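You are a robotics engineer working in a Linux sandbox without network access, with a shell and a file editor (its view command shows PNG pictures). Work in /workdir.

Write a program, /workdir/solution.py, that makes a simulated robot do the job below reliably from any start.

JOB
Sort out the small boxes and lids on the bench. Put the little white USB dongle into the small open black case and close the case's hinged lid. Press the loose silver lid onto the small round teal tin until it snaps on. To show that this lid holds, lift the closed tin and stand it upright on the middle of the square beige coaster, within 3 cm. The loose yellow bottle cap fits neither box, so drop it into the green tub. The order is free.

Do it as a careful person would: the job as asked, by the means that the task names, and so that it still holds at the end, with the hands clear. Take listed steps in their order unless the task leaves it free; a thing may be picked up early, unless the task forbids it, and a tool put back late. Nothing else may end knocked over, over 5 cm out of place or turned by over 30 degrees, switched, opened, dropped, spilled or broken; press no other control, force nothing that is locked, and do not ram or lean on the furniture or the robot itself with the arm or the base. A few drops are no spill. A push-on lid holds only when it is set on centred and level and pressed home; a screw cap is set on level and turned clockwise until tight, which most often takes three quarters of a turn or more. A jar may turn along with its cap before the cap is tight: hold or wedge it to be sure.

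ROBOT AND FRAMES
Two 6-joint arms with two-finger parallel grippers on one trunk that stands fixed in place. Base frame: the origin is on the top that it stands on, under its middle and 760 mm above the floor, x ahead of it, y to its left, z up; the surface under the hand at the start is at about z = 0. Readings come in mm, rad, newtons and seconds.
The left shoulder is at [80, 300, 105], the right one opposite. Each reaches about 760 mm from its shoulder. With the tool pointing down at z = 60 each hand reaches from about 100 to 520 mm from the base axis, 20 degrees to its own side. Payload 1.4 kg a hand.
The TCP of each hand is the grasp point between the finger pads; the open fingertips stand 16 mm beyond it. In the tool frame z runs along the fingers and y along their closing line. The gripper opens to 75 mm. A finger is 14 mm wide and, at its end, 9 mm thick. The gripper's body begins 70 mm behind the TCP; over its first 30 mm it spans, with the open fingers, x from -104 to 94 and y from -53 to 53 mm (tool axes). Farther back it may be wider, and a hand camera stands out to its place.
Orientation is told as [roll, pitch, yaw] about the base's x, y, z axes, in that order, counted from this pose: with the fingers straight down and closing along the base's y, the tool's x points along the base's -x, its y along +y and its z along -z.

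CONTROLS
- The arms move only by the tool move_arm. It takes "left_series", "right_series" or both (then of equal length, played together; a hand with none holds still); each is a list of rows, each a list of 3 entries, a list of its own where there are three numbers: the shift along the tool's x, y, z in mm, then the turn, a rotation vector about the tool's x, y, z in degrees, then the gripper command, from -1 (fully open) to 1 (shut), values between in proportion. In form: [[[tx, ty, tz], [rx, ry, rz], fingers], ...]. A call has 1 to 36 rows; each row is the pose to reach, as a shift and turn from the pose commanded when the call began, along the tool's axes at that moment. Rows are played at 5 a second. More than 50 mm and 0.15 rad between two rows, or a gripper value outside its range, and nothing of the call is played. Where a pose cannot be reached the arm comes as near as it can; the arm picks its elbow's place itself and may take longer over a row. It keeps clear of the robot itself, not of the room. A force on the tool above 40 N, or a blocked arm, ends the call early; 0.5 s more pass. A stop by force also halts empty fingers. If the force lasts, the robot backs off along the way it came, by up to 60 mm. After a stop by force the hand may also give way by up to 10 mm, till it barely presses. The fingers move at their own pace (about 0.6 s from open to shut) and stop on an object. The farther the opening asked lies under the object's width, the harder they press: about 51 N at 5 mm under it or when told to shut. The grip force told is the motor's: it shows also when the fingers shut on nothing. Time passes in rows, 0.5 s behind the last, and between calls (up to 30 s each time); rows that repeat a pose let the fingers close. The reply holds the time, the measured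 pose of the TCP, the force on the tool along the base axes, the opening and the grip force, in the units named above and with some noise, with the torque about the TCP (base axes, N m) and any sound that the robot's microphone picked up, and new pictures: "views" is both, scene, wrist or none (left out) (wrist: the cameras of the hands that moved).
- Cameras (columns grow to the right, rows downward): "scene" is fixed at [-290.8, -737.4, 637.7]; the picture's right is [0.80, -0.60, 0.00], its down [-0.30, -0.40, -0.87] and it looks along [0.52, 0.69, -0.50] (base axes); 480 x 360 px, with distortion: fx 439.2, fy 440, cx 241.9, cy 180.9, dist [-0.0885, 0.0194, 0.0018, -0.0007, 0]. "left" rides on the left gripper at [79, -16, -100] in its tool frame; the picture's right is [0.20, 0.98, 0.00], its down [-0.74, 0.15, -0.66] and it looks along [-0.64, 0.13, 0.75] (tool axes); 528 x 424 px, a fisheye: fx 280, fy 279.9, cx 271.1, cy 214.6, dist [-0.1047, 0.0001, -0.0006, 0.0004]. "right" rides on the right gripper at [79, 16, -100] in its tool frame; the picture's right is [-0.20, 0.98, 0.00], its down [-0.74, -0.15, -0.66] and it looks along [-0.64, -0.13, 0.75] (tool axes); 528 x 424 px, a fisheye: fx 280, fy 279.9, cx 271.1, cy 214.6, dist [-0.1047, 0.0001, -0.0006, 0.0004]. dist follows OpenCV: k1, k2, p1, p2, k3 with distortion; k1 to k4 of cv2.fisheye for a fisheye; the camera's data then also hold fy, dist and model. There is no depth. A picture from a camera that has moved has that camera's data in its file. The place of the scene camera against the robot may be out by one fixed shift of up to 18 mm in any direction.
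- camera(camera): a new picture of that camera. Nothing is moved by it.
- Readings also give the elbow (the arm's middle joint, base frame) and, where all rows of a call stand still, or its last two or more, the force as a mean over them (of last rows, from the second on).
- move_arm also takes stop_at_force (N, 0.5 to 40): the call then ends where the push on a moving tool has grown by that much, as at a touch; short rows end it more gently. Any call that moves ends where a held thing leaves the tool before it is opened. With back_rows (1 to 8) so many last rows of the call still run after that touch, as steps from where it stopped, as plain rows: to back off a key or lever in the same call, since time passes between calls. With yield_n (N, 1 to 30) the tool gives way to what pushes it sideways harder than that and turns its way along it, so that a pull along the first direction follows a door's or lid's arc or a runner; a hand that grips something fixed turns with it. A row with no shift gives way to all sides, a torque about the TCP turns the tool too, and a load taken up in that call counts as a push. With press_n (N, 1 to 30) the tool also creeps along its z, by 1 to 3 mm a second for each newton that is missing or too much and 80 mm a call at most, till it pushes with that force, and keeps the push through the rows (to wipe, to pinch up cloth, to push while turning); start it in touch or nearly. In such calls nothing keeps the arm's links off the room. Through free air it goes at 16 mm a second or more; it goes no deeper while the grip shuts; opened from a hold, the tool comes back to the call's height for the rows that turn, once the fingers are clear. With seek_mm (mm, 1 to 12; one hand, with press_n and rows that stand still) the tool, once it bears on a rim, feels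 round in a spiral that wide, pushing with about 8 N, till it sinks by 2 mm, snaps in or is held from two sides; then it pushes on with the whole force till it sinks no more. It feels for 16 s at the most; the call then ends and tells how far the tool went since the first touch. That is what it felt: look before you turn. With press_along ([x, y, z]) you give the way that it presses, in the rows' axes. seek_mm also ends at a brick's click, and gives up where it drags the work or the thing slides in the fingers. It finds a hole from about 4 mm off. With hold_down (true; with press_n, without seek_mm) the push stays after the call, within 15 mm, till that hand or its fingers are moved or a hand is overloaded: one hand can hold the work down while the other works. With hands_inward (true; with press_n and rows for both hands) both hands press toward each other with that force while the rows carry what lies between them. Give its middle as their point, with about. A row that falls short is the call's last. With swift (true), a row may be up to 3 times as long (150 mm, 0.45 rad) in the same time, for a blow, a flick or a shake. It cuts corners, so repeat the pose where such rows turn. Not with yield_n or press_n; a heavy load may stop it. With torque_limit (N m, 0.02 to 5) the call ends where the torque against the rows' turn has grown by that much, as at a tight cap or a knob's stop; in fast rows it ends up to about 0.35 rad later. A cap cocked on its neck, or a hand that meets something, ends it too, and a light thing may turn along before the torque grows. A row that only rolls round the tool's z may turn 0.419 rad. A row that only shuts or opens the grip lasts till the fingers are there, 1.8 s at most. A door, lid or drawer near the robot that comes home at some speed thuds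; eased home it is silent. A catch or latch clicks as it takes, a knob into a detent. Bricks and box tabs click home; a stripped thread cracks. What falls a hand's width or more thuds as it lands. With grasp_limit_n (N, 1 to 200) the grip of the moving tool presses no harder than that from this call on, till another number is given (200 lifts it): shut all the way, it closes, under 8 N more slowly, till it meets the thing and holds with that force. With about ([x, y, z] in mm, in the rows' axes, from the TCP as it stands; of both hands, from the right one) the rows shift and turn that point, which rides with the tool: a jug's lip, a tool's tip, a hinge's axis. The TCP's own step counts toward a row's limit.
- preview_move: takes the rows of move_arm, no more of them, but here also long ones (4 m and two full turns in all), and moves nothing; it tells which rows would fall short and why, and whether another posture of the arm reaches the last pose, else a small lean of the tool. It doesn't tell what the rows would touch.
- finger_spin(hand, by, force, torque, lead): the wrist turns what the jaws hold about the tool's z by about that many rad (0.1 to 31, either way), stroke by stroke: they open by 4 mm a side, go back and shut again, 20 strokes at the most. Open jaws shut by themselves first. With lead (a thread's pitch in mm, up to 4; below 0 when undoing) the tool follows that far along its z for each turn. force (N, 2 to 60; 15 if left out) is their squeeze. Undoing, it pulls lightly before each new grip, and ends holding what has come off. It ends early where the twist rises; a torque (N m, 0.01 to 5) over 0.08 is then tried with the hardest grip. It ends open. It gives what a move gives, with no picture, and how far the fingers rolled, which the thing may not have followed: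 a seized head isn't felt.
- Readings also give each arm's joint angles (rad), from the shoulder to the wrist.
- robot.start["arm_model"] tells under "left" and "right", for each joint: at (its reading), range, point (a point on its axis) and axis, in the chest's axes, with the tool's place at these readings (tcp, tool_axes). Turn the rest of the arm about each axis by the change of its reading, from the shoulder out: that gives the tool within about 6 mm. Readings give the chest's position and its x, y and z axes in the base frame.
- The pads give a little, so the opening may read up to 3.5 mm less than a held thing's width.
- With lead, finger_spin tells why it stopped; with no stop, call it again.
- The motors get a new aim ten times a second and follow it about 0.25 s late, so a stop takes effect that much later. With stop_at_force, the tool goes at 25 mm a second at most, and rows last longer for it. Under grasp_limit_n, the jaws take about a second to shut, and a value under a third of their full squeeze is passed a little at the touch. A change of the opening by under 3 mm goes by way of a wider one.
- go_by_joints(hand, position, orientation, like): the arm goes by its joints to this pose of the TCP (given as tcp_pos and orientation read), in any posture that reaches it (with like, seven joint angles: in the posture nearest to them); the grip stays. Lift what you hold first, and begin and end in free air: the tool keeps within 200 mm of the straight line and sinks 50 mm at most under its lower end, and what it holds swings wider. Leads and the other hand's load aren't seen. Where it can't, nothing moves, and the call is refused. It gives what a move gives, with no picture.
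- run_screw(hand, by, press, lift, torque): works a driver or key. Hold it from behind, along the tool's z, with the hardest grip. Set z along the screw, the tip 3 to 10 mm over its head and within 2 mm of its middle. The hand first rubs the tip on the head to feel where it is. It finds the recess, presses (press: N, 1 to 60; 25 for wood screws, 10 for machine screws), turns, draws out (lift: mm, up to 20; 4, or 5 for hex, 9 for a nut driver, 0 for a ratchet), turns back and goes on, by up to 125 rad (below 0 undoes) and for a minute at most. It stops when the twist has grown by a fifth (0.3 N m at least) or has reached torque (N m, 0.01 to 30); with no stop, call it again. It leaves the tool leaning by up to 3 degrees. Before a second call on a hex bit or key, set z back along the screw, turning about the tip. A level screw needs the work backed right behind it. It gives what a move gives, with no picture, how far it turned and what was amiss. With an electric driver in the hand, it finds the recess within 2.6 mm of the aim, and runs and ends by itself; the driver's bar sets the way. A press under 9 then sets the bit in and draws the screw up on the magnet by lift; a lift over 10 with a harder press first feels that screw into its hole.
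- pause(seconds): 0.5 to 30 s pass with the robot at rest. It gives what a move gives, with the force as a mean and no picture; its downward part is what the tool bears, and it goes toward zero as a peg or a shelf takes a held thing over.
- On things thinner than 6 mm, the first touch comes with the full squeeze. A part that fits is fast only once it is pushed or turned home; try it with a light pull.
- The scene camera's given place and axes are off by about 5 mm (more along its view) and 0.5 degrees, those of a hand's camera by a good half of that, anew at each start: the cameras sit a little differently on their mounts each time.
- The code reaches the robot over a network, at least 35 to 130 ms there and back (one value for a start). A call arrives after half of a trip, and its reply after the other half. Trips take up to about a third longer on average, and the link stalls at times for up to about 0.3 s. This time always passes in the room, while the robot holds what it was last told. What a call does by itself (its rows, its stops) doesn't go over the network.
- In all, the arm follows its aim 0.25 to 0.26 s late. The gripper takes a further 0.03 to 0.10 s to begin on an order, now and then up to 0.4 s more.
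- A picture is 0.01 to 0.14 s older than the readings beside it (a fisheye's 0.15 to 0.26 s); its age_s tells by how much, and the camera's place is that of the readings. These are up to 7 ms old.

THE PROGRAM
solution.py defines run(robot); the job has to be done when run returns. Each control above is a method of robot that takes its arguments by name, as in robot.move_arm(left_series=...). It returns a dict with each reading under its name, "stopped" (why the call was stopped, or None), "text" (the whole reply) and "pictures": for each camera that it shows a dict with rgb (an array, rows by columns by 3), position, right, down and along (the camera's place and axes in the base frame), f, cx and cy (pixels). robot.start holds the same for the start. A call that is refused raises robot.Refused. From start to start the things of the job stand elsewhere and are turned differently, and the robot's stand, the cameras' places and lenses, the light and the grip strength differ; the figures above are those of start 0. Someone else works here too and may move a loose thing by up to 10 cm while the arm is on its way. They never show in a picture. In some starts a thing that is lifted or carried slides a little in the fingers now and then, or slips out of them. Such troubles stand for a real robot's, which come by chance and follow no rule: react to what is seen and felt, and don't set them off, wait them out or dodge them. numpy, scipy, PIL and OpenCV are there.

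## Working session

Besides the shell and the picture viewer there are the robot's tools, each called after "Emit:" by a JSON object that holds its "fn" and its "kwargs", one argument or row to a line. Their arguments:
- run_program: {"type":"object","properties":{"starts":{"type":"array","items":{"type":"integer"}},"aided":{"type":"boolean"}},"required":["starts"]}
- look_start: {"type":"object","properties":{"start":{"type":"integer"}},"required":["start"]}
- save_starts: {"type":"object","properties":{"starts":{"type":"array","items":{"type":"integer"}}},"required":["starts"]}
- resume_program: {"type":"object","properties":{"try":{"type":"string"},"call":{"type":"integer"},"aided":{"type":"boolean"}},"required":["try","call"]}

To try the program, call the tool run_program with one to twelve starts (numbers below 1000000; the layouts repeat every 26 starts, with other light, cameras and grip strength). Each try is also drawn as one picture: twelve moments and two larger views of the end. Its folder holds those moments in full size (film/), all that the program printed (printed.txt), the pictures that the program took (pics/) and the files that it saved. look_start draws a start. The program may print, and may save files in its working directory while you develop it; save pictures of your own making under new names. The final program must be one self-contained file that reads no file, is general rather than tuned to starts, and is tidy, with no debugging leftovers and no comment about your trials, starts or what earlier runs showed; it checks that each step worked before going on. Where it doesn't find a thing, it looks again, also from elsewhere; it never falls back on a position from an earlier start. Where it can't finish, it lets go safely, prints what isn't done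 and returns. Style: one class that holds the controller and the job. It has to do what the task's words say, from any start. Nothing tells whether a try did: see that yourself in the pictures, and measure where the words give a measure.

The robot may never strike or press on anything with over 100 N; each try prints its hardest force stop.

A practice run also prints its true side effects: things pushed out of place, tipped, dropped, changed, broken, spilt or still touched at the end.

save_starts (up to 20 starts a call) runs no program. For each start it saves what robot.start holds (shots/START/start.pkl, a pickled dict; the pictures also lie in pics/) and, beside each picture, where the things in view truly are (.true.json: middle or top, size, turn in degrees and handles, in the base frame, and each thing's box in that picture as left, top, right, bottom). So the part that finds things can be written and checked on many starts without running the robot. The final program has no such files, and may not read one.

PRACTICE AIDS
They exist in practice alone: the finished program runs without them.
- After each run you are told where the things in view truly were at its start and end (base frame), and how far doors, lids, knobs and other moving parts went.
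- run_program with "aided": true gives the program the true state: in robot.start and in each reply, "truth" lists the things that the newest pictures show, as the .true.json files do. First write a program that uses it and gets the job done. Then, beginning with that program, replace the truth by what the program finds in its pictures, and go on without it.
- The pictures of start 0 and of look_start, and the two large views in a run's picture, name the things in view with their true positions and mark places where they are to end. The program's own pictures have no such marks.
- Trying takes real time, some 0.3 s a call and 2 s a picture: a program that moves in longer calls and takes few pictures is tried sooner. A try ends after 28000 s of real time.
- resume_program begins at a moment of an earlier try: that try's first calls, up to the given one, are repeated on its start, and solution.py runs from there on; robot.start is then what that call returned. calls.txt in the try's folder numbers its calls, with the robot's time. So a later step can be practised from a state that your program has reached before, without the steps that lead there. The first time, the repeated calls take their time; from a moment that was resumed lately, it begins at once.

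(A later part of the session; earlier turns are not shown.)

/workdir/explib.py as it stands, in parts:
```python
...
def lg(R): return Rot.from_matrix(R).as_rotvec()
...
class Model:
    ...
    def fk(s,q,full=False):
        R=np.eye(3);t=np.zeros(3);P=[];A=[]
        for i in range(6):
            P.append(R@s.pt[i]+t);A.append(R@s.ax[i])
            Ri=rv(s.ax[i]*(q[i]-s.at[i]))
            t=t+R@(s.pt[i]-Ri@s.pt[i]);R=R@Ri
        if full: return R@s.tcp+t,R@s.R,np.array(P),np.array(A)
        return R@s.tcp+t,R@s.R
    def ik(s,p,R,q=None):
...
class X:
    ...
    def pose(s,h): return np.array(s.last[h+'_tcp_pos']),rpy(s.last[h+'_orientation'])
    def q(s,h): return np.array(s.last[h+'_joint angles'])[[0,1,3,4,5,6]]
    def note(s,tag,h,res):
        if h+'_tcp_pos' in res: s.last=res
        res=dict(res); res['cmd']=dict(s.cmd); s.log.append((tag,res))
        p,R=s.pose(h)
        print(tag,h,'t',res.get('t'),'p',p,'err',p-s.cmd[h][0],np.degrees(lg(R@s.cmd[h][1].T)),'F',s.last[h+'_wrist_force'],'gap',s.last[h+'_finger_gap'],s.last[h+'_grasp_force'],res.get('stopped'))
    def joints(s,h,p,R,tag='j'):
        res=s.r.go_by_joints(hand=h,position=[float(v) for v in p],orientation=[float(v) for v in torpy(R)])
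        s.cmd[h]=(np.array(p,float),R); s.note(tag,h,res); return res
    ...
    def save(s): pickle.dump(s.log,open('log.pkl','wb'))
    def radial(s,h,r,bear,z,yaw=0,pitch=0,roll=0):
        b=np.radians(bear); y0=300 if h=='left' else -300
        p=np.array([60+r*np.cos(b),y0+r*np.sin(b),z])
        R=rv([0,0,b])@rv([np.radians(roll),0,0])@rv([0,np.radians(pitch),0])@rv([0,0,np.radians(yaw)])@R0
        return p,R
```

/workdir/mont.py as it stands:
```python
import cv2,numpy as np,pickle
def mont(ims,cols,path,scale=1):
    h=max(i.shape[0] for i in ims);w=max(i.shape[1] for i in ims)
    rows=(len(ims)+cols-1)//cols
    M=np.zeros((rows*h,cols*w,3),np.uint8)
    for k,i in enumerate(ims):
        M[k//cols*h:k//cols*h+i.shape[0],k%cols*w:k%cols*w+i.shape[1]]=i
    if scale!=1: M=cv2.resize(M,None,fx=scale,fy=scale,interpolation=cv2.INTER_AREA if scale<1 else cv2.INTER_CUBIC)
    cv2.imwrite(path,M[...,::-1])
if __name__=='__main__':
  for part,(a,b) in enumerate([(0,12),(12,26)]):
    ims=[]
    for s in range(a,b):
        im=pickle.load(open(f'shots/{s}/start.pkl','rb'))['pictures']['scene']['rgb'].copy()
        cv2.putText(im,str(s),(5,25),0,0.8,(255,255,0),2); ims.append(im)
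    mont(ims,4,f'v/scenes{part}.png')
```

```bash
cd /workdir; ls runs/004_start0 | head; cat runs/004_start0/printed.txt | cut -c1-170 | grep -v "^(array" | head -110; tail -15 runs/004_start0/calls.txt | cut -c1-300
```

```text
calls.txt
film
film.png
log.pkl
pics
printed.txt
solution.py
null right t 0.8 p [ 399.1 -297.3  131.2] err [0.  0.  0.1] [-0.   -0.11 -0.  ] F [-0.6, -1.0, 1.0] gap 75.0 0.0 None
j right t 1.8 p [ 342.1 -196.3  140. ] err [0.19 1.09 0.  ] [ 0.08  0.27 -0.29] F [3.2, 0.9, 1.0] gap 75.0 0.0 None
t: 1.8
left_tcp_pos: [400.1, 297.2, 113.5]
left_orientation: [-0.005, -0.008, 0.004]
left_wrist_force: [1.6, -0.6, 1.0]
left_ft_torque: [-0.04, 0.02, 0.02]
left_finger_gap: 75.0
left_grasp_force: 0.0
left_joint angles: [0.005, 0.429, 0.0, 1.346, 1.358, 1.566, 0.007]
left_elbow: [190.1, 299.1, 344.7]
right_tcp_pos: [342.1, -196.3, 140.0]
right_orientation: [0.003, 0.004, 0.344]
right_wrist_force: [3.2, 0.9, 1.0]
right_ft_torque: [0.02, -0.03, 0.04]
right_finger_gap: 75.0
right_grasp_force: 0.0
right_joint angles: [0.349, 0.284, 0.0, 1.442, 1.421, 1.567, 0.007]
right_elbow: [144.8, -268.5, 355.3]
chest position: [0.0, 0.0, 104.9]
chest axes: [[1.0, 0.0, 0.0], [0.0, 1.0, 0.0], [0.0, 0.0, 1.0]]
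null right t 3.0 p [ 342.  -195.9  139.9] err [ 0.09  1.49 -0.1 ] [ 0.06  0.33 -0.29] F [2.1, 0.8, 0.2] gap 75.0 0.1 None
pic right t None p [ 342.  -195.9  139.9] err [ 0.09  1.49 -0.1 ] [ 0.06  0.33 -0.29] F [2.1, 0.8, 0.2] gap 75.0 0.1 None
dict_keys(['stopped', 'text', 'taken', 'truth', 'pictures']) taken
step0 2 right t 3.8 p [ 343.8 -196.1  140.7] err [-0.11  1.29  0.7 ] [ 0.16  0.06 -0.4 ] F [-3.8, -0.5, -1.4] gap 75.0 0.1 None
step0 4 right t 4.6 p [ 345.6 -195.4  140.6] err [-0.31  1.99  0.6 ] [ 0.2  -0.05 -0.4 ] F [-3.6, -1.3, -2.0] gap 75.0 0.1 None
step0 6 right t 5.4 p [ 348.  -195.4  140.8] err [0.09 1.99 0.8 ] [ 0.24 -0.16 -0.52] F [-4.0, -0.9, -1.8] gap 75.0 0.1 None
step0 8 right t 6.2 p [ 350.1 -195.   140.9] err [0.19 2.39 0.9 ] [ 0.2  -0.05 -0.52] F [-4.3, -1.7, -1.6] gap 75.0 0.1 None
step0 10 right t 7.0 p [ 352.  -194.8  141. ] err [0.09 2.59 1.  ] [ 0.2  -0.05 -0.52] F [-4.0, -0.4, -1.7] gap 75.0 0.1 None
step0 8 right t 7.8 p [ 349.7 -195.1  139.5] err [-0.21  2.29 -0.5 ] [ 0.06  0.33 -0.41] F [1.9, 1.2, -0.5] gap 75.0 0.1 None
step0 6 right t 8.5 p [ 347.4 -196.   139.6] err [-0.51  1.39 -0.4 ] [ 0.06  0.33 -0.23] F [3.1, 0.6, 0.8] gap 75.0 0.0 None
step0 4 right t 9.3 p [ 343.9 -196.3  139.4] err [-2.01  1.09 -0.6 ] [ 0.06  0.33 -0.12] F [3.4, 1.0, 1.4] gap 75.0 0.0 None
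step0 2 right t 10.1 p [ 342.9 -195.9  139.3] err [-1.01  1.49 -0.7 ] [0.12 0.35 0.11] F [3.5, 0.2, 1.5] gap 75.0 0.1 None
step0 0 right t 10.9 p [ 341.7 -196.6  139.1] err [-0.21  0.79 -0.9 ] [ 0.08  0.27 -0.  ] F [3.0, 2.6, 1.6] gap 75.0 0.2 None
step0 -2 right t 11.7 p [ 339.6 -196.5  140.1] err [-0.31  0.89  0.1 ] [0.1  0.22 0.11] F [4.1, 1.5, 2.0] gap 75.0 0.1 None
step0 -4 right t 12.4 p [ 336.8 -196.9  139.8] err [-1.11  0.49 -0.2 ] [0.06 0.33 0.22] F [3.8, 0.4, 2.0] gap 75.0 0.0 None
step0 0 right t 13.2 p [ 340.5 -196.7  140. ] err [-1.41  0.69  0.  ] [0.16 0.06 0.11] F [-3.8, -0.3, -2.4] gap 75.0 0.1 None
step1 2 right t 14.0 p [ 341.4 -195.2  140.7] err [-0.51  0.19  0.7 ] [ 0.22 -0.1   0.23] F [-3.7, -2.4, -1.4] gap 75.0 0.0 None
step1 4 right t 14.8 p [ 341.9 -192.   140.7] err [-0.01  1.39  0.7 ] [ 0.26 -0.21  0.28] F [-2.5, -1.7, -1.8] gap 75.0 0.0 None
step1 6 right t 15.6 p [ 342.  -189.6  140.6] err [0.09 1.79 0.6 ] [ 0.26 -0.21  0.28] F [-2.5, -1.5, -2.2] gap 75.0 0.1 None
step1 8 right t 16.4 p [ 342.1 -188.   140.2] err [0.19 1.39 0.2 ] [ 0.26 -0.21  0.28] F [-3.7, -1.9, -1.5] gap 75.0 0.0 None
step1 10 right t 17.1 p [ 343.2 -186.1  140.4] err [1.29 1.29 0.4 ] [ 0.26 -0.21  0.28] F [-3.5, -2.5, -1.9] gap 75.0 0.1 None
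step1 8 right t 17.9 p [ 342.2 -186.5  139.6] err [ 0.29  2.89 -0.4 ] [ 0.29 -0.14  0.17] F [2.9, 0.7, 0.5] gap 75.0 0.1 None
step1 6 right t 18.7 p [ 341.5 -188.5  140.3] err [-0.41  2.89  0.3 ] [ 0.25 -0.03 -0.  ] F [2.8, 2.9, 0.0] gap 75.0 0.1 None
step1 4 right t 19.5 p [ 341.6 -190.   140.4] err [-0.31  3.39  0.4 ] [ 0.2  -0.05 -0.23] F [0.6, 1.3, 1.0] gap 75.0 0.0 None
step1 2 right t 20.3 p [ 340.6 -192.5  139.9] err [-1.31  2.89 -0.1 ] [ 0.12  0.17 -0.29] F [3.8, 1.9, 1.4] gap 75.0 0.1 None
step1 0 right t 21.0 p [ 340.9 -195.   139.5] err [-1.01  2.39 -0.5 ] [ 0.18  0.19 -0.18] F [3.1, 1.3, 1.5] gap 75.0 0.1 None
step1 -2 right t 21.8 p [ 341.1 -197.7  138.9] err [-0.81  1.69 -1.1 ] [ 0.16  0.24 -0.29] F [3.1, 2.5, 1.3] gap 75.0 0.1 None
step1 -4 right t 22.6 p [ 341.6 -199.4  139.5] err [-0.31  1.99 -0.5 ] [ 0.18  0.19 -0.29] F [3.5, 1.7, 1.3] gap 75.0 0.1 None
step1 0 right t 23.5 p [ 341.7 -197.   140.1] err [-0.21  0.39  0.1 ] [0.16 0.06 0.11] F [1.8, 0.9, 0.5] gap 75.0 0.0 None
step2 2 right t 24.3 p [ 340.9 -197.4  138.2] err [-1.01 -0.01  0.2 ] [0.14 0.29 0.11] F [1.1, 0.5, 0.1] gap 75.0 0.0 None
step2 4 right t 25.1 p [ 340.4 -196.2  135.3] err [-1.51  1.19 -0.7 ] [0.14 0.29 0.22] F [3.8, 0.4, 1.8] gap 75.0 0.1 None
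step2 6 right t 25.9 p [ 340.6 -196.5  133.5] err [-1.31  0.89 -0.5 ] [0.12 0.35 0.11] F [3.5, 1.3, 1.7] gap 75.0 0.0 None
step2 8 right t 26.7 p [ 340.7 -196.8  131.8] err [-1.21  0.59 -0.2 ] [0.14 0.29 0.11] F [3.2, 2.0, 1.3] gap 75.0 0.0 None
step2 10 right t 27.6 p [ 340.5 -196.4  129.9] err [-1.41  0.99 -0.1 ] [0.14 0.29 0.11] F [3.5, 1.2, 2.1] gap 75.0 0.0 None
step2 8 right t 28.3 p [ 341.5 -196.9  131.2] err [-0.41  0.49 -0.8 ] [0.18 0.19 0.11] F [-0.5, 0.0, -2.5] gap 75.0 0.1 None
step2 6 right t 29.1 p [ 342.6 -196.1  133.6] err [ 0.69  1.29 -0.4 ] [ 0.29 -0.14  0.11] F [-1.5, -0.5, -1.5] gap 75.0 0.2 None
step2 4 right t 29.9 p [ 342.1 -195.9  135. ] err [ 0.19  1.49 -1.  ] [ 0.29 -0.14  0.11] F [-1.0, -1.2, -1.3] gap 75.0 0.0 None
step2 2 right t 30.7 p [ 342.3 -196.1  138.1] err [0.39 1.29 0.1 ] [ 0.31 -0.19  0.11] F [-3.3, -2.2, -1.6] gap 75.0 0.1 None
step2 0 right t 31.4 p [ 342.8 -196.6  139.8] err [ 0.89  0.79 -0.2 ] [ 0.31 -0.19 -0.  ] F [-3.4, -0.6, -2.1] gap 75.0 0.0 None
step2 -2 right t 32.2 p [ 342.5 -196.2  141.9] err [ 0.59  1.19 -0.1 ] [ 0.26 -0.21  0.11] F [-2.6, -1.5, -1.6] gap 75.0 0.0 None
step2 -4 right t 33.0 p [ 342.4 -196.9  142.6] err [ 0.49  0.49 -1.4 ] [ 0.26 -0.21 -0.  ] F [-2.4, -0.3, -1.8] gap 75.0 0.0 None
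step2 0 right t 33.8 p [ 341.6 -197.1  140.3] err [-0.31  0.29  0.3 ] [ 0.16  0.06 -0.  ] F [1.3, 0.7, 1.8] gap 75.0 0.1 None
view right t 35.6 p [ 260.9 -296.3  149.9] err [ 0.9  3.7 -0.1] [-0.11  0.   -0.23] F [1.8, 0.5, 1.9] gap 75.0 0.0 None
view right t 37.4 p [ 240.3 -214.2  151.1] err [-0.96  1.28  1.1 ] [ 0.26 -0.01 -0.31] F [-1.8, -0.8, -1.6] gap 75.0 0.1 None
view right t 39.2 p [ 188.5 -147.9  149.9] err [-0.06 -1.11 -0.1 ] [-0.01  0.16 -0.21] F [-1.8, -1.4, -2.4] gap 75.0 0.0 None
view right t 40.6 p [190.5 -75.5 149.1] err [ 0.5  -0.67 -0.9 ] [ 0.2  -0.11 -0.18] F [-2.6, -3.0, -2.1] gap 75.0 0.0 None
view right t 42.2 p [ 291.2 -105.6  149.6] err [ 1.39  1.56 -0.4 ] [ 0.2  -0.51  0.28] F [-1.6, -2.1, -1.4] gap 75.0 0.0 None
view right t 44.6 p [ 289.  -108.   149.6] err [-0.81 -0.84 -0.4 ] [-0.12 -0.1  -0.37] F [1.4, 1.4, 1.6] gap 75.0 0.1 None
view right t 48.2 p [ 288.9 -107.8  150.9] err [-0.91 -0.64  0.9 ] [-0.1   0.12  0.19] F [-3.1, -2.1, -2.1] gap 75.0 0.1 None
view right t 49.4 p [ 294.2 -114.5  152.4] err [-25.61  35.5  -17.6 ] [ 22.65 -11.47 -95.65] F [-1.6, -0.8, -1.7] gap 75.0 0.1 None
view right t 53.1 p [ 294.  -115.   152.1] err [-25.81  35.   -17.9 ] [  9.91 -16.85 -43.82] F [1.9, 0.0, 1.6] gap 75.0 0.0 None
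view right t 56.5 p [ 354.5 -125.5  131. ] err [-8.61 -0.5   1.  ] [ 10.47 -17.12 -44.48] F [-0.6, -1.6, 0.6] gap 75.0 0.1 None
view right t 58.5 p [ 188.1 -228.5   85.2] err [-118.1   114.91  -64.8 ] [  9.39 -17.89 -39.26] F [0.4, 0.9, 1.6] gap 75.0 0.0 None
view right t 60.1 p [ 285.1 -257.6   99.3] err [-114.9   42.4  -35.7] [  9.08 -17.49 -39.85] F [-2.5, 0.8, -1.6] gap 75.0 0.1 None
view left t 61.9 p [264.7 298.7 150.6] err [ 4.7 -1.3  0.6] [-0.29 -0.29  0.17] F [3.2, -0.8, 1.8] gap 75.0 0.1 None
view left t 63.7 p [242.4 215.3 150.2] err [ 1.14 -0.18  0.2 ] [-0.15 -0.06  0.19] F [-2.6, 0.9, -2.0] gap 75.0 0.1 None
view left t 65.5 p [186.6 145.3 151. ] err [-1.96 -1.49  1.  ] [-0.25 -0.06  0.21] F [0.4, -0.3, -0.3] gap 75.0 0.0 None
view left t 66.9 p [188.3  74.9 149. ] err [-1.7   0.07 -1.  ] [-0.35 -0.2   0.01] F [-1.8, 1.3, -1.4] gap 75.0 0.0 None
view left t 68.5 p [289.2 106.9 148.7] err [-0.61 -0.26 -1.3 ] [-0.17 -0.38 -0.39] F [-3.0, 2.0, -1.8] gap 75.0 0.0 None
view left t 70.9 p [289.6 106.4 149.3] err [-0.21 -0.76 -0.7 ] [0.11 0.01 0.32] F [0.7, -1.3, -0.5] gap 75.0 0.1 None
view left t 74.5 p [289.4 107.6 148.9] err [-0.41  0.44 -1.1 ] [ 0.27  0.19 -0.53] F [1.4, -0.7, 0.2] gap 75.0 0.0 None
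view left t 75.7 p [297.1 111.1 151.3] err [-22.71 -38.9  -18.7 ] [-23.56 -11.32  95.67] F [-2.8, 1.8, -1.8] gap 75.0 0.0 None
view left t 79.6 p [292.9 115.3 150.9] err [-26.91 -34.7  -19.1 ] [-10.15 -16.96  43.94] F [2.0, -0.7, 1.2] gap 75.0 0.0 None
view left t 83.0 p [352.1 125.7 129.6] err [-11.01   0.7   -0.4 ] [-10.62 -16.77  44.77] F [-1.5, 1.2, -0.5] gap 75.0 0.0 None
view left t 84.8 p [187.2 227.7  84.1] err [-119.   -115.71  -65.9 ] [ -9.14 -17.71  39.47] F [0.0, -1.2, 1.2] gap 75.0 0.1 None
view left t 86.4 p [285.4 254.9 100.5] err [-114.6  -45.1  -34.5] [ -9.2  -17.52  39.78] F [-2.3, -0.1, -0.9] gap 75.0 0.0 None
53 56.5 s move_arm
54 58.5 s move_arm
55 60.1 s move_arm
56 61.9 s move_arm
57 63.7 s move_arm
58 65.5 s move_arm
59 66.9 s move_arm
60 68.5 s move_arm
61 70.9 s move_arm
62 74.5 s move_arm
63 75.7 s move_arm
64 79.6 s move_arm
65 83.0 s move_arm
66 84.8 s move_arm
67 86.4 s move_arm
```

```bash
cd /workdir; python3 - <<'E'
import pickle
from mont import *
L=pickle.load(open('runs/004_start0/log.pkl','rb'))
V=[r for t,r in L if t=='view']
print(V[7]['text']); print(V[7].keys()); print(V[7]['stopped'])
print(V[2]['truth'])
ims=[]
for i in [0,1,2,3,4,5,6,9,12,13,16,18]:
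    r=V[i]
    for c,p in r['pictures'].items():
        im=p['rgb'].copy();cv2.putText(im,str(i),(5,25),0,0.8,(255,255,0),2); ims.append(im)
mont(ims,3,'v/a.png')
E
ls runs/004_start0/pics | head
```

```text
t: 49.4
left_tcp_pos: [400.1, 297.2, 113.5]
left_orientation: [-0.005, -0.008, 0.002]
left_wrist_force: [0.3, 0.5, 0.4]
left_ft_torque: [-0.02, 0.02, 0.02]
left_finger_gap: 75.0
left_grasp_force: 0.1
left_joint angles: [0.005, 0.429, 0.0, 1.346, 1.358, 1.566, 0.007]
left_elbow: [190.1, 299.1, 344.7]
right_tcp_pos: [294.2, -114.5, 152.4]
right_orientation: [-0.063, 0.037, 0.213]
right_wrist_force: [-1.6, -0.8, -1.7]
right_ft_torque: [0.04, -0.07, 0.0]
right_finger_gap: 75.0
right_grasp_force: 0.1
right_joint angles: [0.634, 0.321, 0.0, 1.349, 1.531, 1.613, 0.421]
right_elbow: [144.2, -237.7, 357.3]
right hand out of reach, approached as far as the arm can: row 3 (row 3: joint 4 at its end (1 is at the shoulder); short by 2.0 mm and 0.07 rad)
right joints allow a turn about the tool's z of: [1.571, -2.618]
chest position: [0.0, 0.0, 104.9]
chest axes: [[1.0, 0.0, 0.0], [0.0, 1.0, 0.0], [0.0, 0.0, 1.0]]
dict_keys(['stopped', 'text', 't', 'left_tcp_pos', 'left_orientation', 'left_wrist_force', 'left_ft_torque', 'left_finger_gap', 'left_grasp_force', 'left_joint angles', 'left_elbow', 'right_tcp_pos', 'right_orientation', 'right_wrist_force', 'right_ft_torque', 'right_finger_gap', 'right_grasp_force', 'right_joint angles', 'right_elbow', 'right hand out of reach, approached as far as the arm can', "right joints allow a turn about the tool's z of", 'chest position', 'chest axes', 'truth', 'pictures', 'cmd'])
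None
[{'name': 'usb dongle', 'centre': [292.0, 107.0, 4.0], 'size': [29.0, 14.0, 8.0], 'yaw': -172.0, 'tilt': 0, 'foot_top_z': [0.0, 8.0]}, {'name': 'charging case', 'centre': [422.0, 204.0, 15.0], 'size': [66.0, 58.0, 30.0], 'yaw': 34.0, 'tilt': 0, 'foot_top_z': [0.0, 30.0]}, {'name': 'charging case lid', 'centre': [400.0, 237.0, 58.0], 'handles': [[397.0, 240.0, 87.0]], 'moves': 'turns', 'axis': [-0.83, -0.56, 0.0], 'pivot': [406.0, 228.0, 30.0], 'now': 100.0, 'shut_open': [0.0, 100.0]}, {'name': 'string cleaner tin', 'centre': [101.0, -110.0, 39.0], 'size': [46.0, 46.0, 78.0], 'yaw': -66.0, 'tilt': 0, 'foot_top_z': [0.0, 78.0]}, {'name': 'stone coaster', 'centre': [285.0, -80.0, 6.0], 'size': [102.0, 102.0, 11.0], 'yaw': -74.0, 'tilt': 0, 'foot_top_z': [0.0, 11.0]}, {'name': 'lid', 'centre': [250.0, -260.0, 7.0], 'size': [32.0, 32.0, 13.0], 'yaw': 0.0, 'tilt': 0, 'foot_top_z': [0.0, 13.0]}, {'name': 'dead cell tub', 'centre': [321.0, -380.0, 35.0], 'size': [110.0, 110.0, 70.0], 'yaw': 151.0, 'tilt': 0, 'foot_top_z': [0.0, 70.0]}, {'name': 'tin lid', 'centre': [350.0, -180.0, 6.0], 'size': [48.0, 48.0, 12.0], 'yaw': 0.0, 'tilt': 0, 'foot_top_z': [0.0, 13.0]}, {'name': 'headphones', 'centre': [270.0, 480.0, 37.0], 'size': [165.0, 183.0, 73.0], 'yaw': 80.0, 'tilt': 0, 'foot_top_z': [0.0, 73.0], 'handles': [[186.0, 495.0, 17.0]]}, {'name': 'pen pot', 'centre': [380.0, 640.0, 49.0], 'size': [80.0, 80.0, 98.0], 'yaw': 0.0, 'tilt': 0, 'foot_top_z': [0.0, 98.0]}]
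000_left.json
000_left.png
000_right.json
000_right.png
000_scene.json
000_scene.png
004_right.json
004_right.png
050_right.json
050_right.png
```

View /workdir/v/a.png

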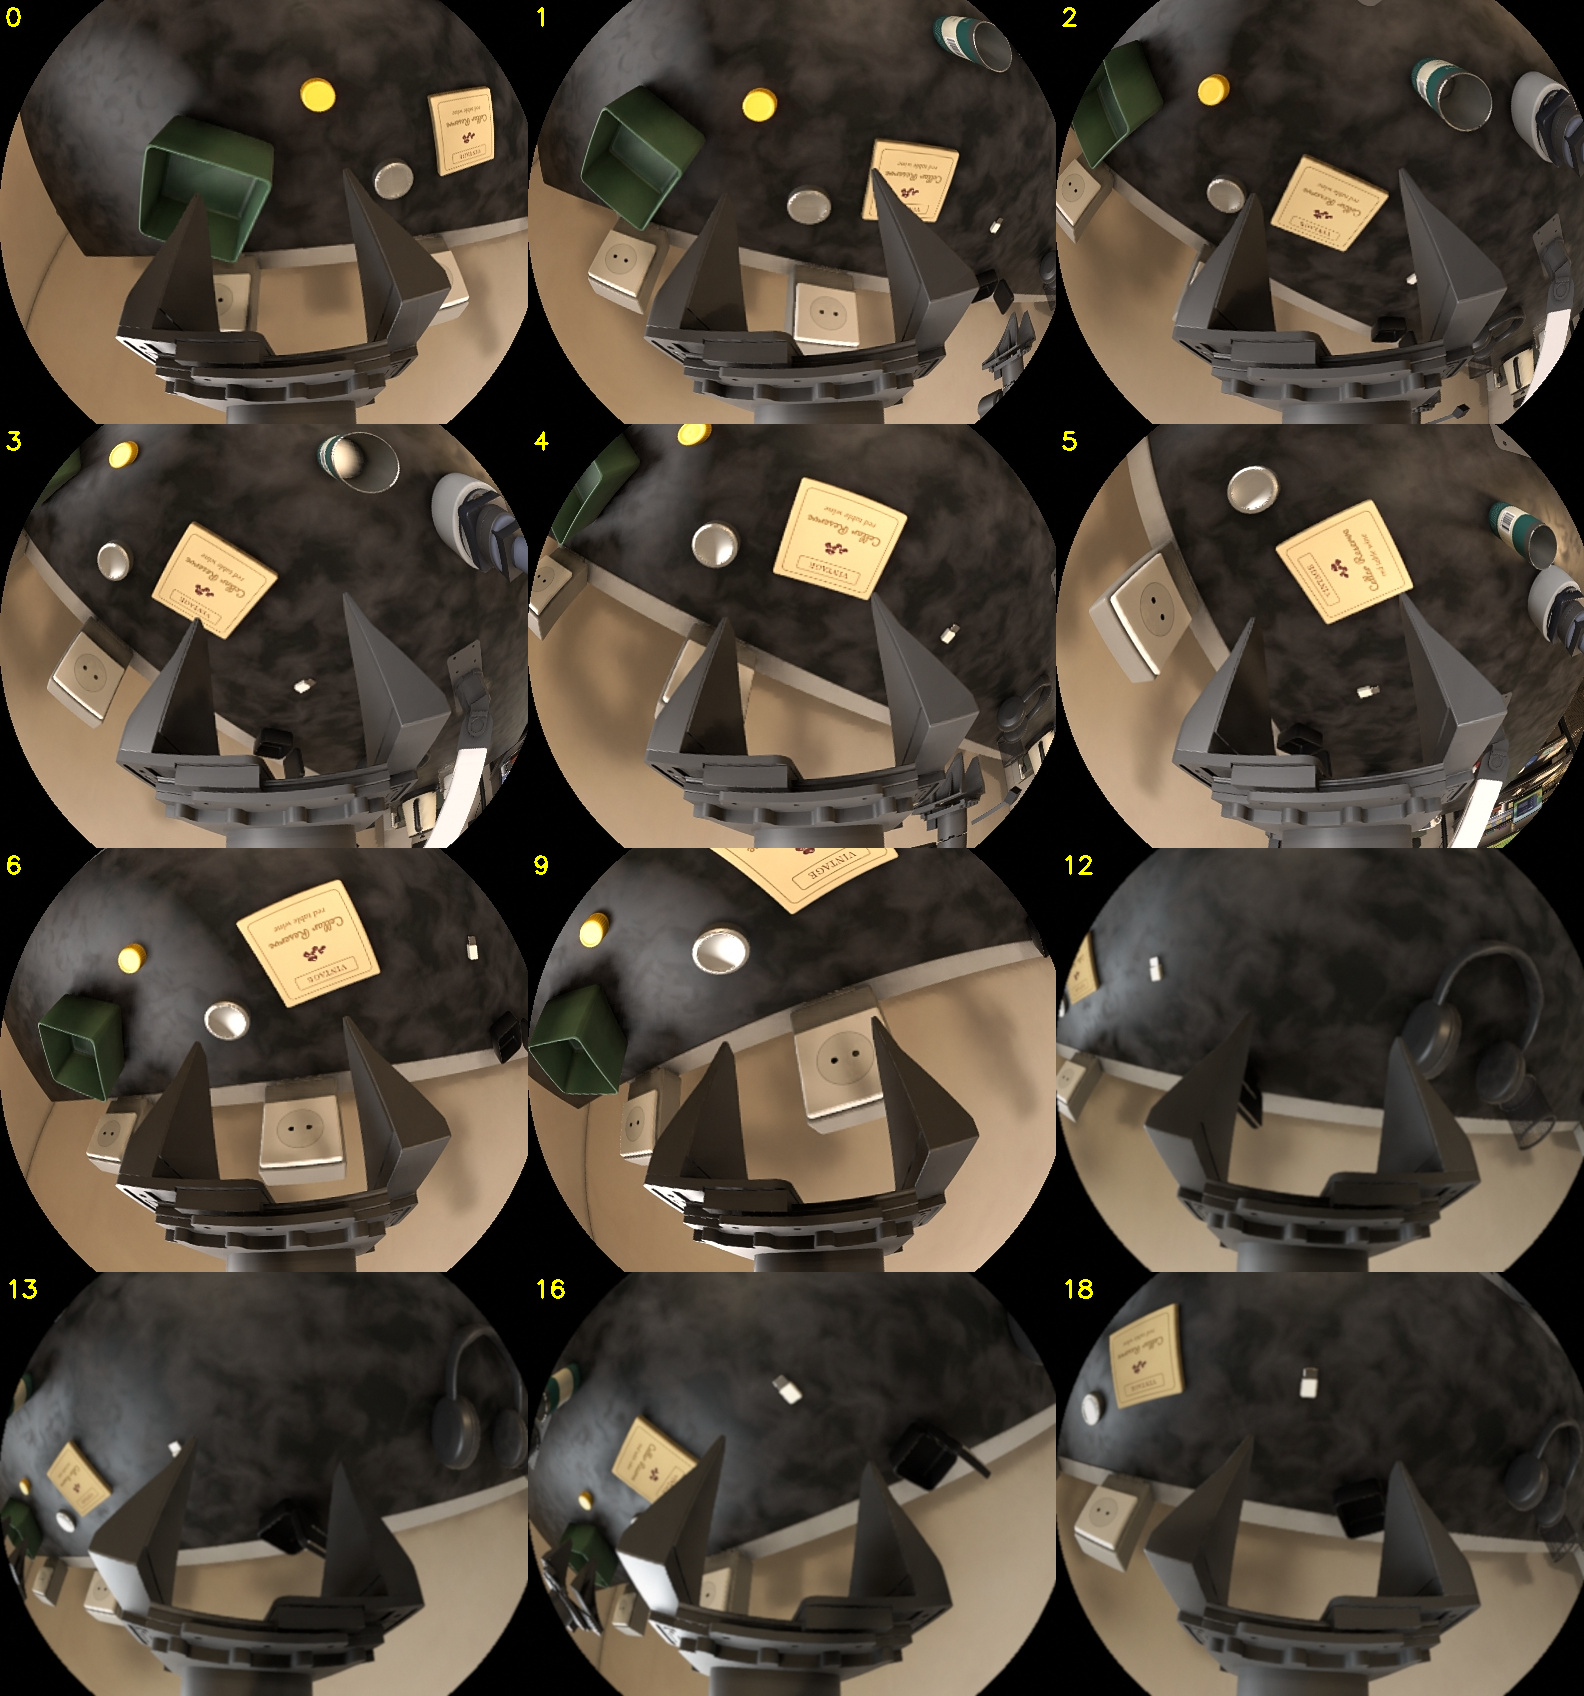

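```bash
cd /workdir; cat > cam.py <<'E'
import numpy as np, cv2
from scipy.spatial.transform import Rotation as Rot
def campose(p):
    R=np.array([p['right'],p['down'],p['along']],float).T
    u,_,vt=np.linalg.svd(R)
    return np.array(p['position'],float),u@vt
def proj(p,C,R,X):
    c=(np.asarray(X,float)-C)@R
    r=np.hypot(c[...,0],c[...,1])+1e-9
    k=p['dist']
    if p['model']=='fisheye':
        th=np.arctan2(r,c[...,2]); t2=th*th
        s=th*(1+t2*(k[0]+t2*(k[1]+t2*(k[2]+t2*k[3]))))/r
        u=np.stack([p['f']*s*c[...,0]+p['cx'],p['fy']*s*c[...,1]+p['cy']],-1)
        u[th>1.3]=-1e4
        return u
    x=c[...,0]/c[...,2];y=c[...,1]/c[...,2];r2=x*x+y*y
    d=1+r2*(k[0]+r2*(k[1]+r2*k[4]))
    return np.stack([p['f']*(x*d+2*k[2]*x*y+k[3]*(r2+2*x*x))+p['cx'],p['fy']*(y*d+k[2]*(r2+2*y*y)+2*k[3]*x*y)+p['cy']],-1)
def rays(p,uv):
    uv=np.asarray(uv,float)
    x=(uv[...,0]-p['cx'])/p['f'];y=(uv[...,1]-p['cy'])/p['fy'];rd=np.hypot(x,y)+1e-12
    k=p['dist'];th=rd.copy()
    for i in range(8):
        t2=th*th
        th=th-(th*(1+t2*(k[0]+t2*(k[1]+t2*(k[2]+t2*k[3]))))-rd)/(1+t2*(3*k[0]+t2*(5*k[1]+t2*(7*k[2]+t2*9*k[3]))))
    s=np.sin(th)/rd
    return np.stack([x*s,y*s,np.cos(th)],-1)
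def ortho(p,C,R,img,x0=40,x1=500,y0=-560,y1=460,res=1.0,z=0):
    xs=np.arange(x1,x0,-res);ys=np.arange(y1,y0,-res)
    X=np.stack(list(np.meshgrid(xs,ys,indexing='ij'))+[np.full((len(xs),len(ys)),z)],-1)
    u=proj(p,C,R,X).astype(np.float32)
    return cv2.remap(img,u[...,0],u[...,1],cv2.INTER_LINEAR)
E
python3 - <<'E'
import pickle
from mont import *
from cam import *
L=pickle.load(open('runs/004_start0/log.pkl','rb'))
V=[r for t,r in L if t=='view']
ims=[]
for i in [0,2,4,6,16,18]:
    r=V[i]
    for c,p in r['pictures'].items():
        C,R=campose(p)
        im=ortho(p,C,R,p['rgb'])
        im=(255*(im/255.)**0.6).astype(np.uint8)
        for t in r['truth']:
            X=np.array(t['centre']);X[2]=t.get('foot_top_z',[0,0])[1]
            X=C+(X-C)*C[2]/(C[2]-X[2])
            cv2.drawMarker(im,(int(460-X[1]),int(500-X[0])),(255,0,0),0,10)
        cv2.putText(im,str(i),(5,25),0,0.8,(255,255,0),2); ims.append(im)
mont(ims,2,'v/a.png',0.9)
E
```

```text
(no output)
```

View /workdir/v/a.png

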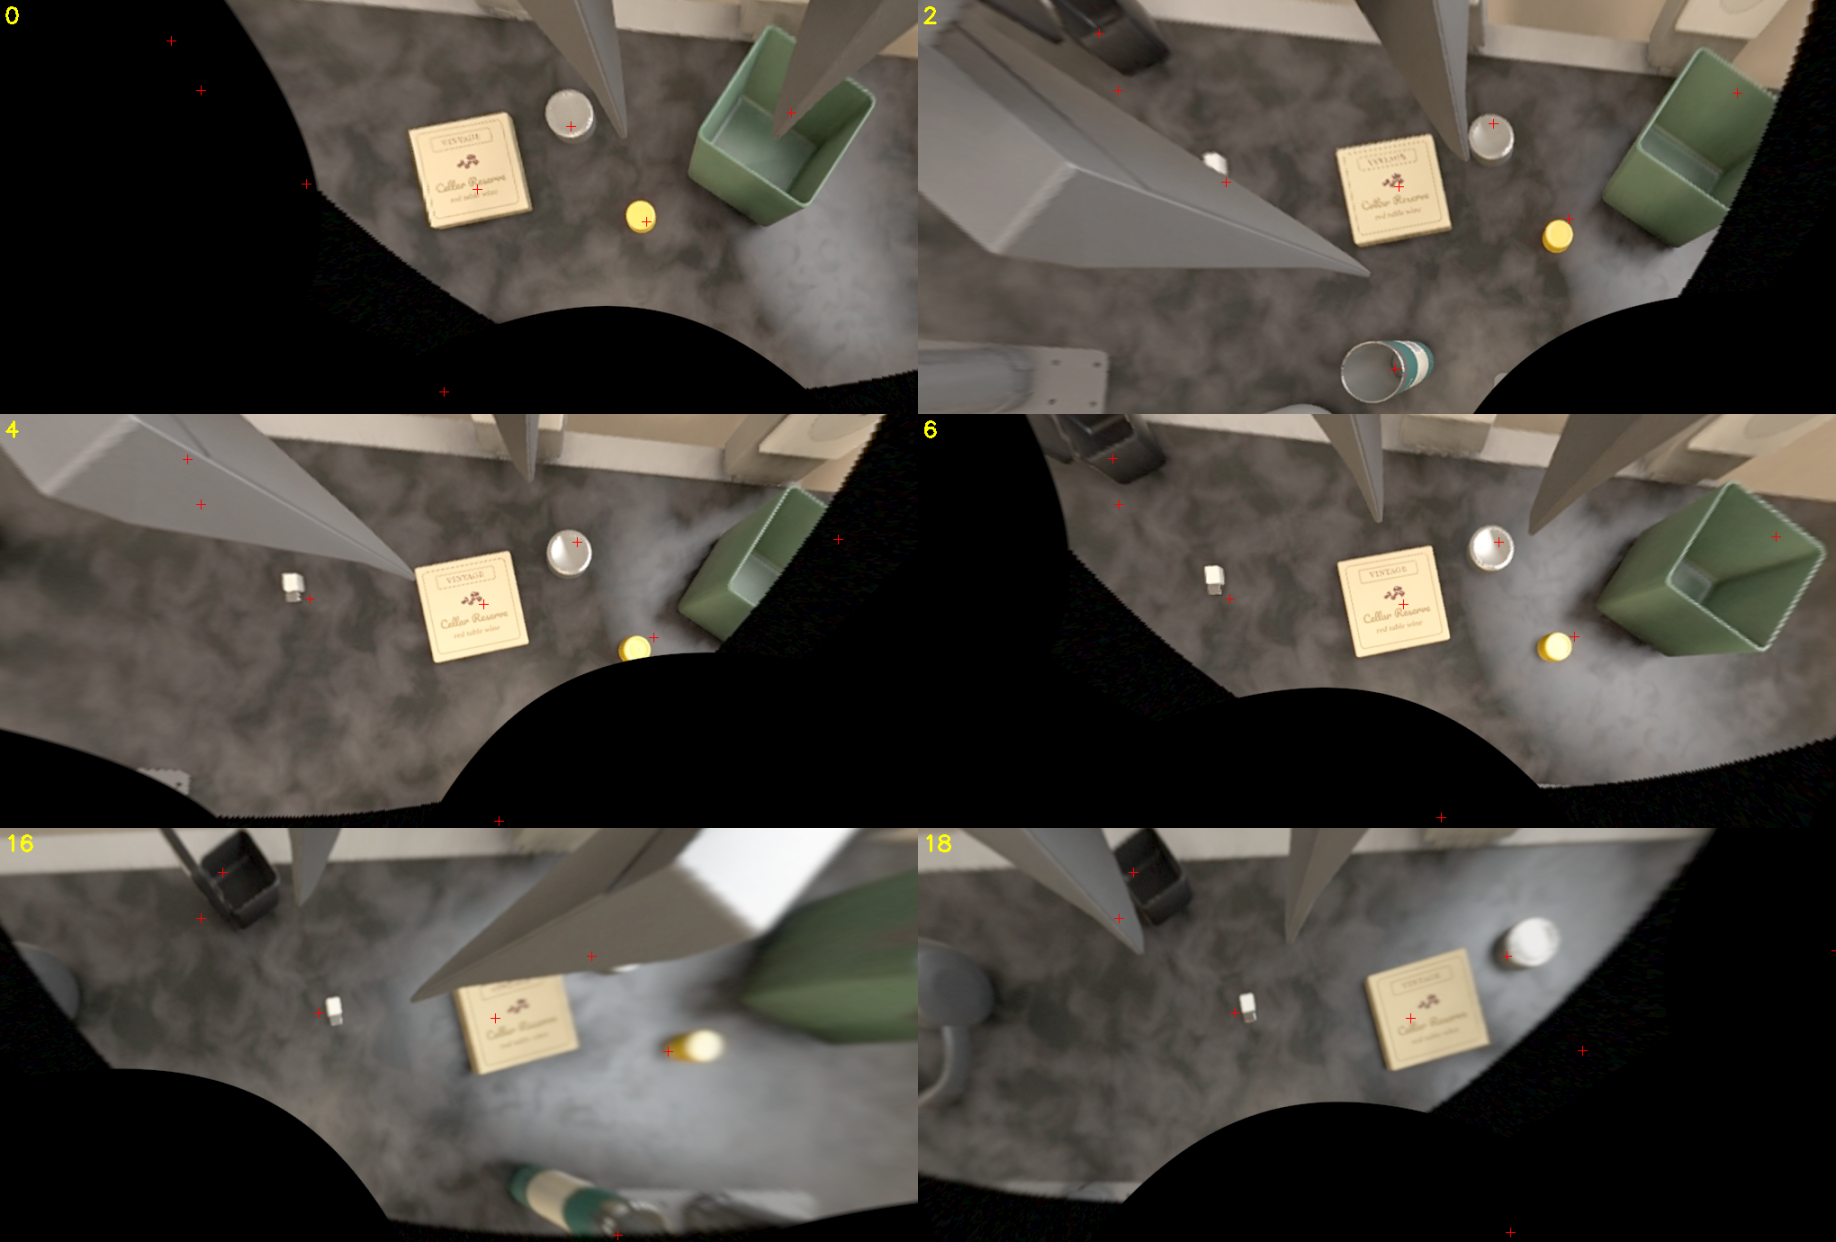

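```bash
cd /workdir; cat >> explib.py <<'E'
    def jmove(s,h,p,R,g=None,hold=2,tag='m',**kw):
        m=s.m[h]; p0,Ra=s.cmd[h]
        q0,_,_=m.ik(p0,Ra,s.q(h)); q1,e,mg=m.ik(p,R,q0)
        if e>0.5 or mg<0.03: print('unreachable',p,e,mg); return None
        if g is not None: s.g[h]=g
        n=1
        while True:
            P=[m.fk(q0+(q1-q0)*i/n) for i in range(n+1)]
            if all(np.linalg.norm(a[0]-b[0])<45 and np.linalg.norm(lg(a[1].T@b[1]))<0.14 for a,b in zip(P,P[1:])): break
            n+=1
        rows=[[(Ra.T@(a-p0)).tolist(),np.degrees(lg(Ra.T@b)).tolist(),s.g[h]] for a,b in P[1:]]
        rows+=[rows[-1]]*hold
        res=s.r.move_arm(**{h+'_series':rows},**kw)
        s.cmd[h]=(np.array(p,float),R); s.note(tag,h,res)
        if any('out of reach' in k for k in res) or res['stopped']: print('SHORT',res['text'][-400:]); s.cmd[h]=s.pose(h)
        return res
E
cat > e2.py <<'E'
def run(robot):
    x=X(robot)
    rng=np.random.default_rng(int(abs(robot.start['right_tcp_pos'][0])*1000))
    things=[t for t in robot.start['truth']]
    try:
        for h,sg in(('right',1),('left',-1)):
            p,R=x.radial(h,300,0,145); x.joints(h,p,R)
            for (r_,b,z,yaw,pitch,roll) in [(200,0,150,0,0,0),(200,30,150,0,0,0),(200,60,150,0,0,0),(280,55,150,0,0,0),(300,30,150,0,0,0),(300,30,150,50,0,0),(300,30,150,90,0,0),(300,30,150,-50,0,0),(300,30,150,-90,0,0),(370,45,125,0,0,0),(420,45,125,-70,0,0),(420,45,125,60,0,0),(300,20,140,80,0,-25),(300,20,140,-80,0,25),(250,20,200,0,-20,0),(200,20,130,0,10,0)]:
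                p,R=x.radial(h,r_,b*sg,z,yaw*sg,pitch,roll*sg)
                x.jmove(h,p,R,tag='view',views='wrist')
            name='tin lid' if h=='right' else 'usb dongle'
            for t in things:
                if t['name']==name:
                    c=np.array(t['centre']); b=np.degrees(np.arctan2(c[1]+300*sg,c[0]-60)); r_=np.hypot(c[1]+300*sg,c[0]-60)
                    for z in (140,100,70,45,140):
                        p,R=x.radial(h,r_,b,z)
                        x.jmove(h,p,R,tag='view',views='wrist')
            p,R=x.radial(h,250,0,145); x.jmove(h,p,R)
    finally:
        x.save()
E
cat explib.py e2.py > solution.py
```

```text
(no output)
```

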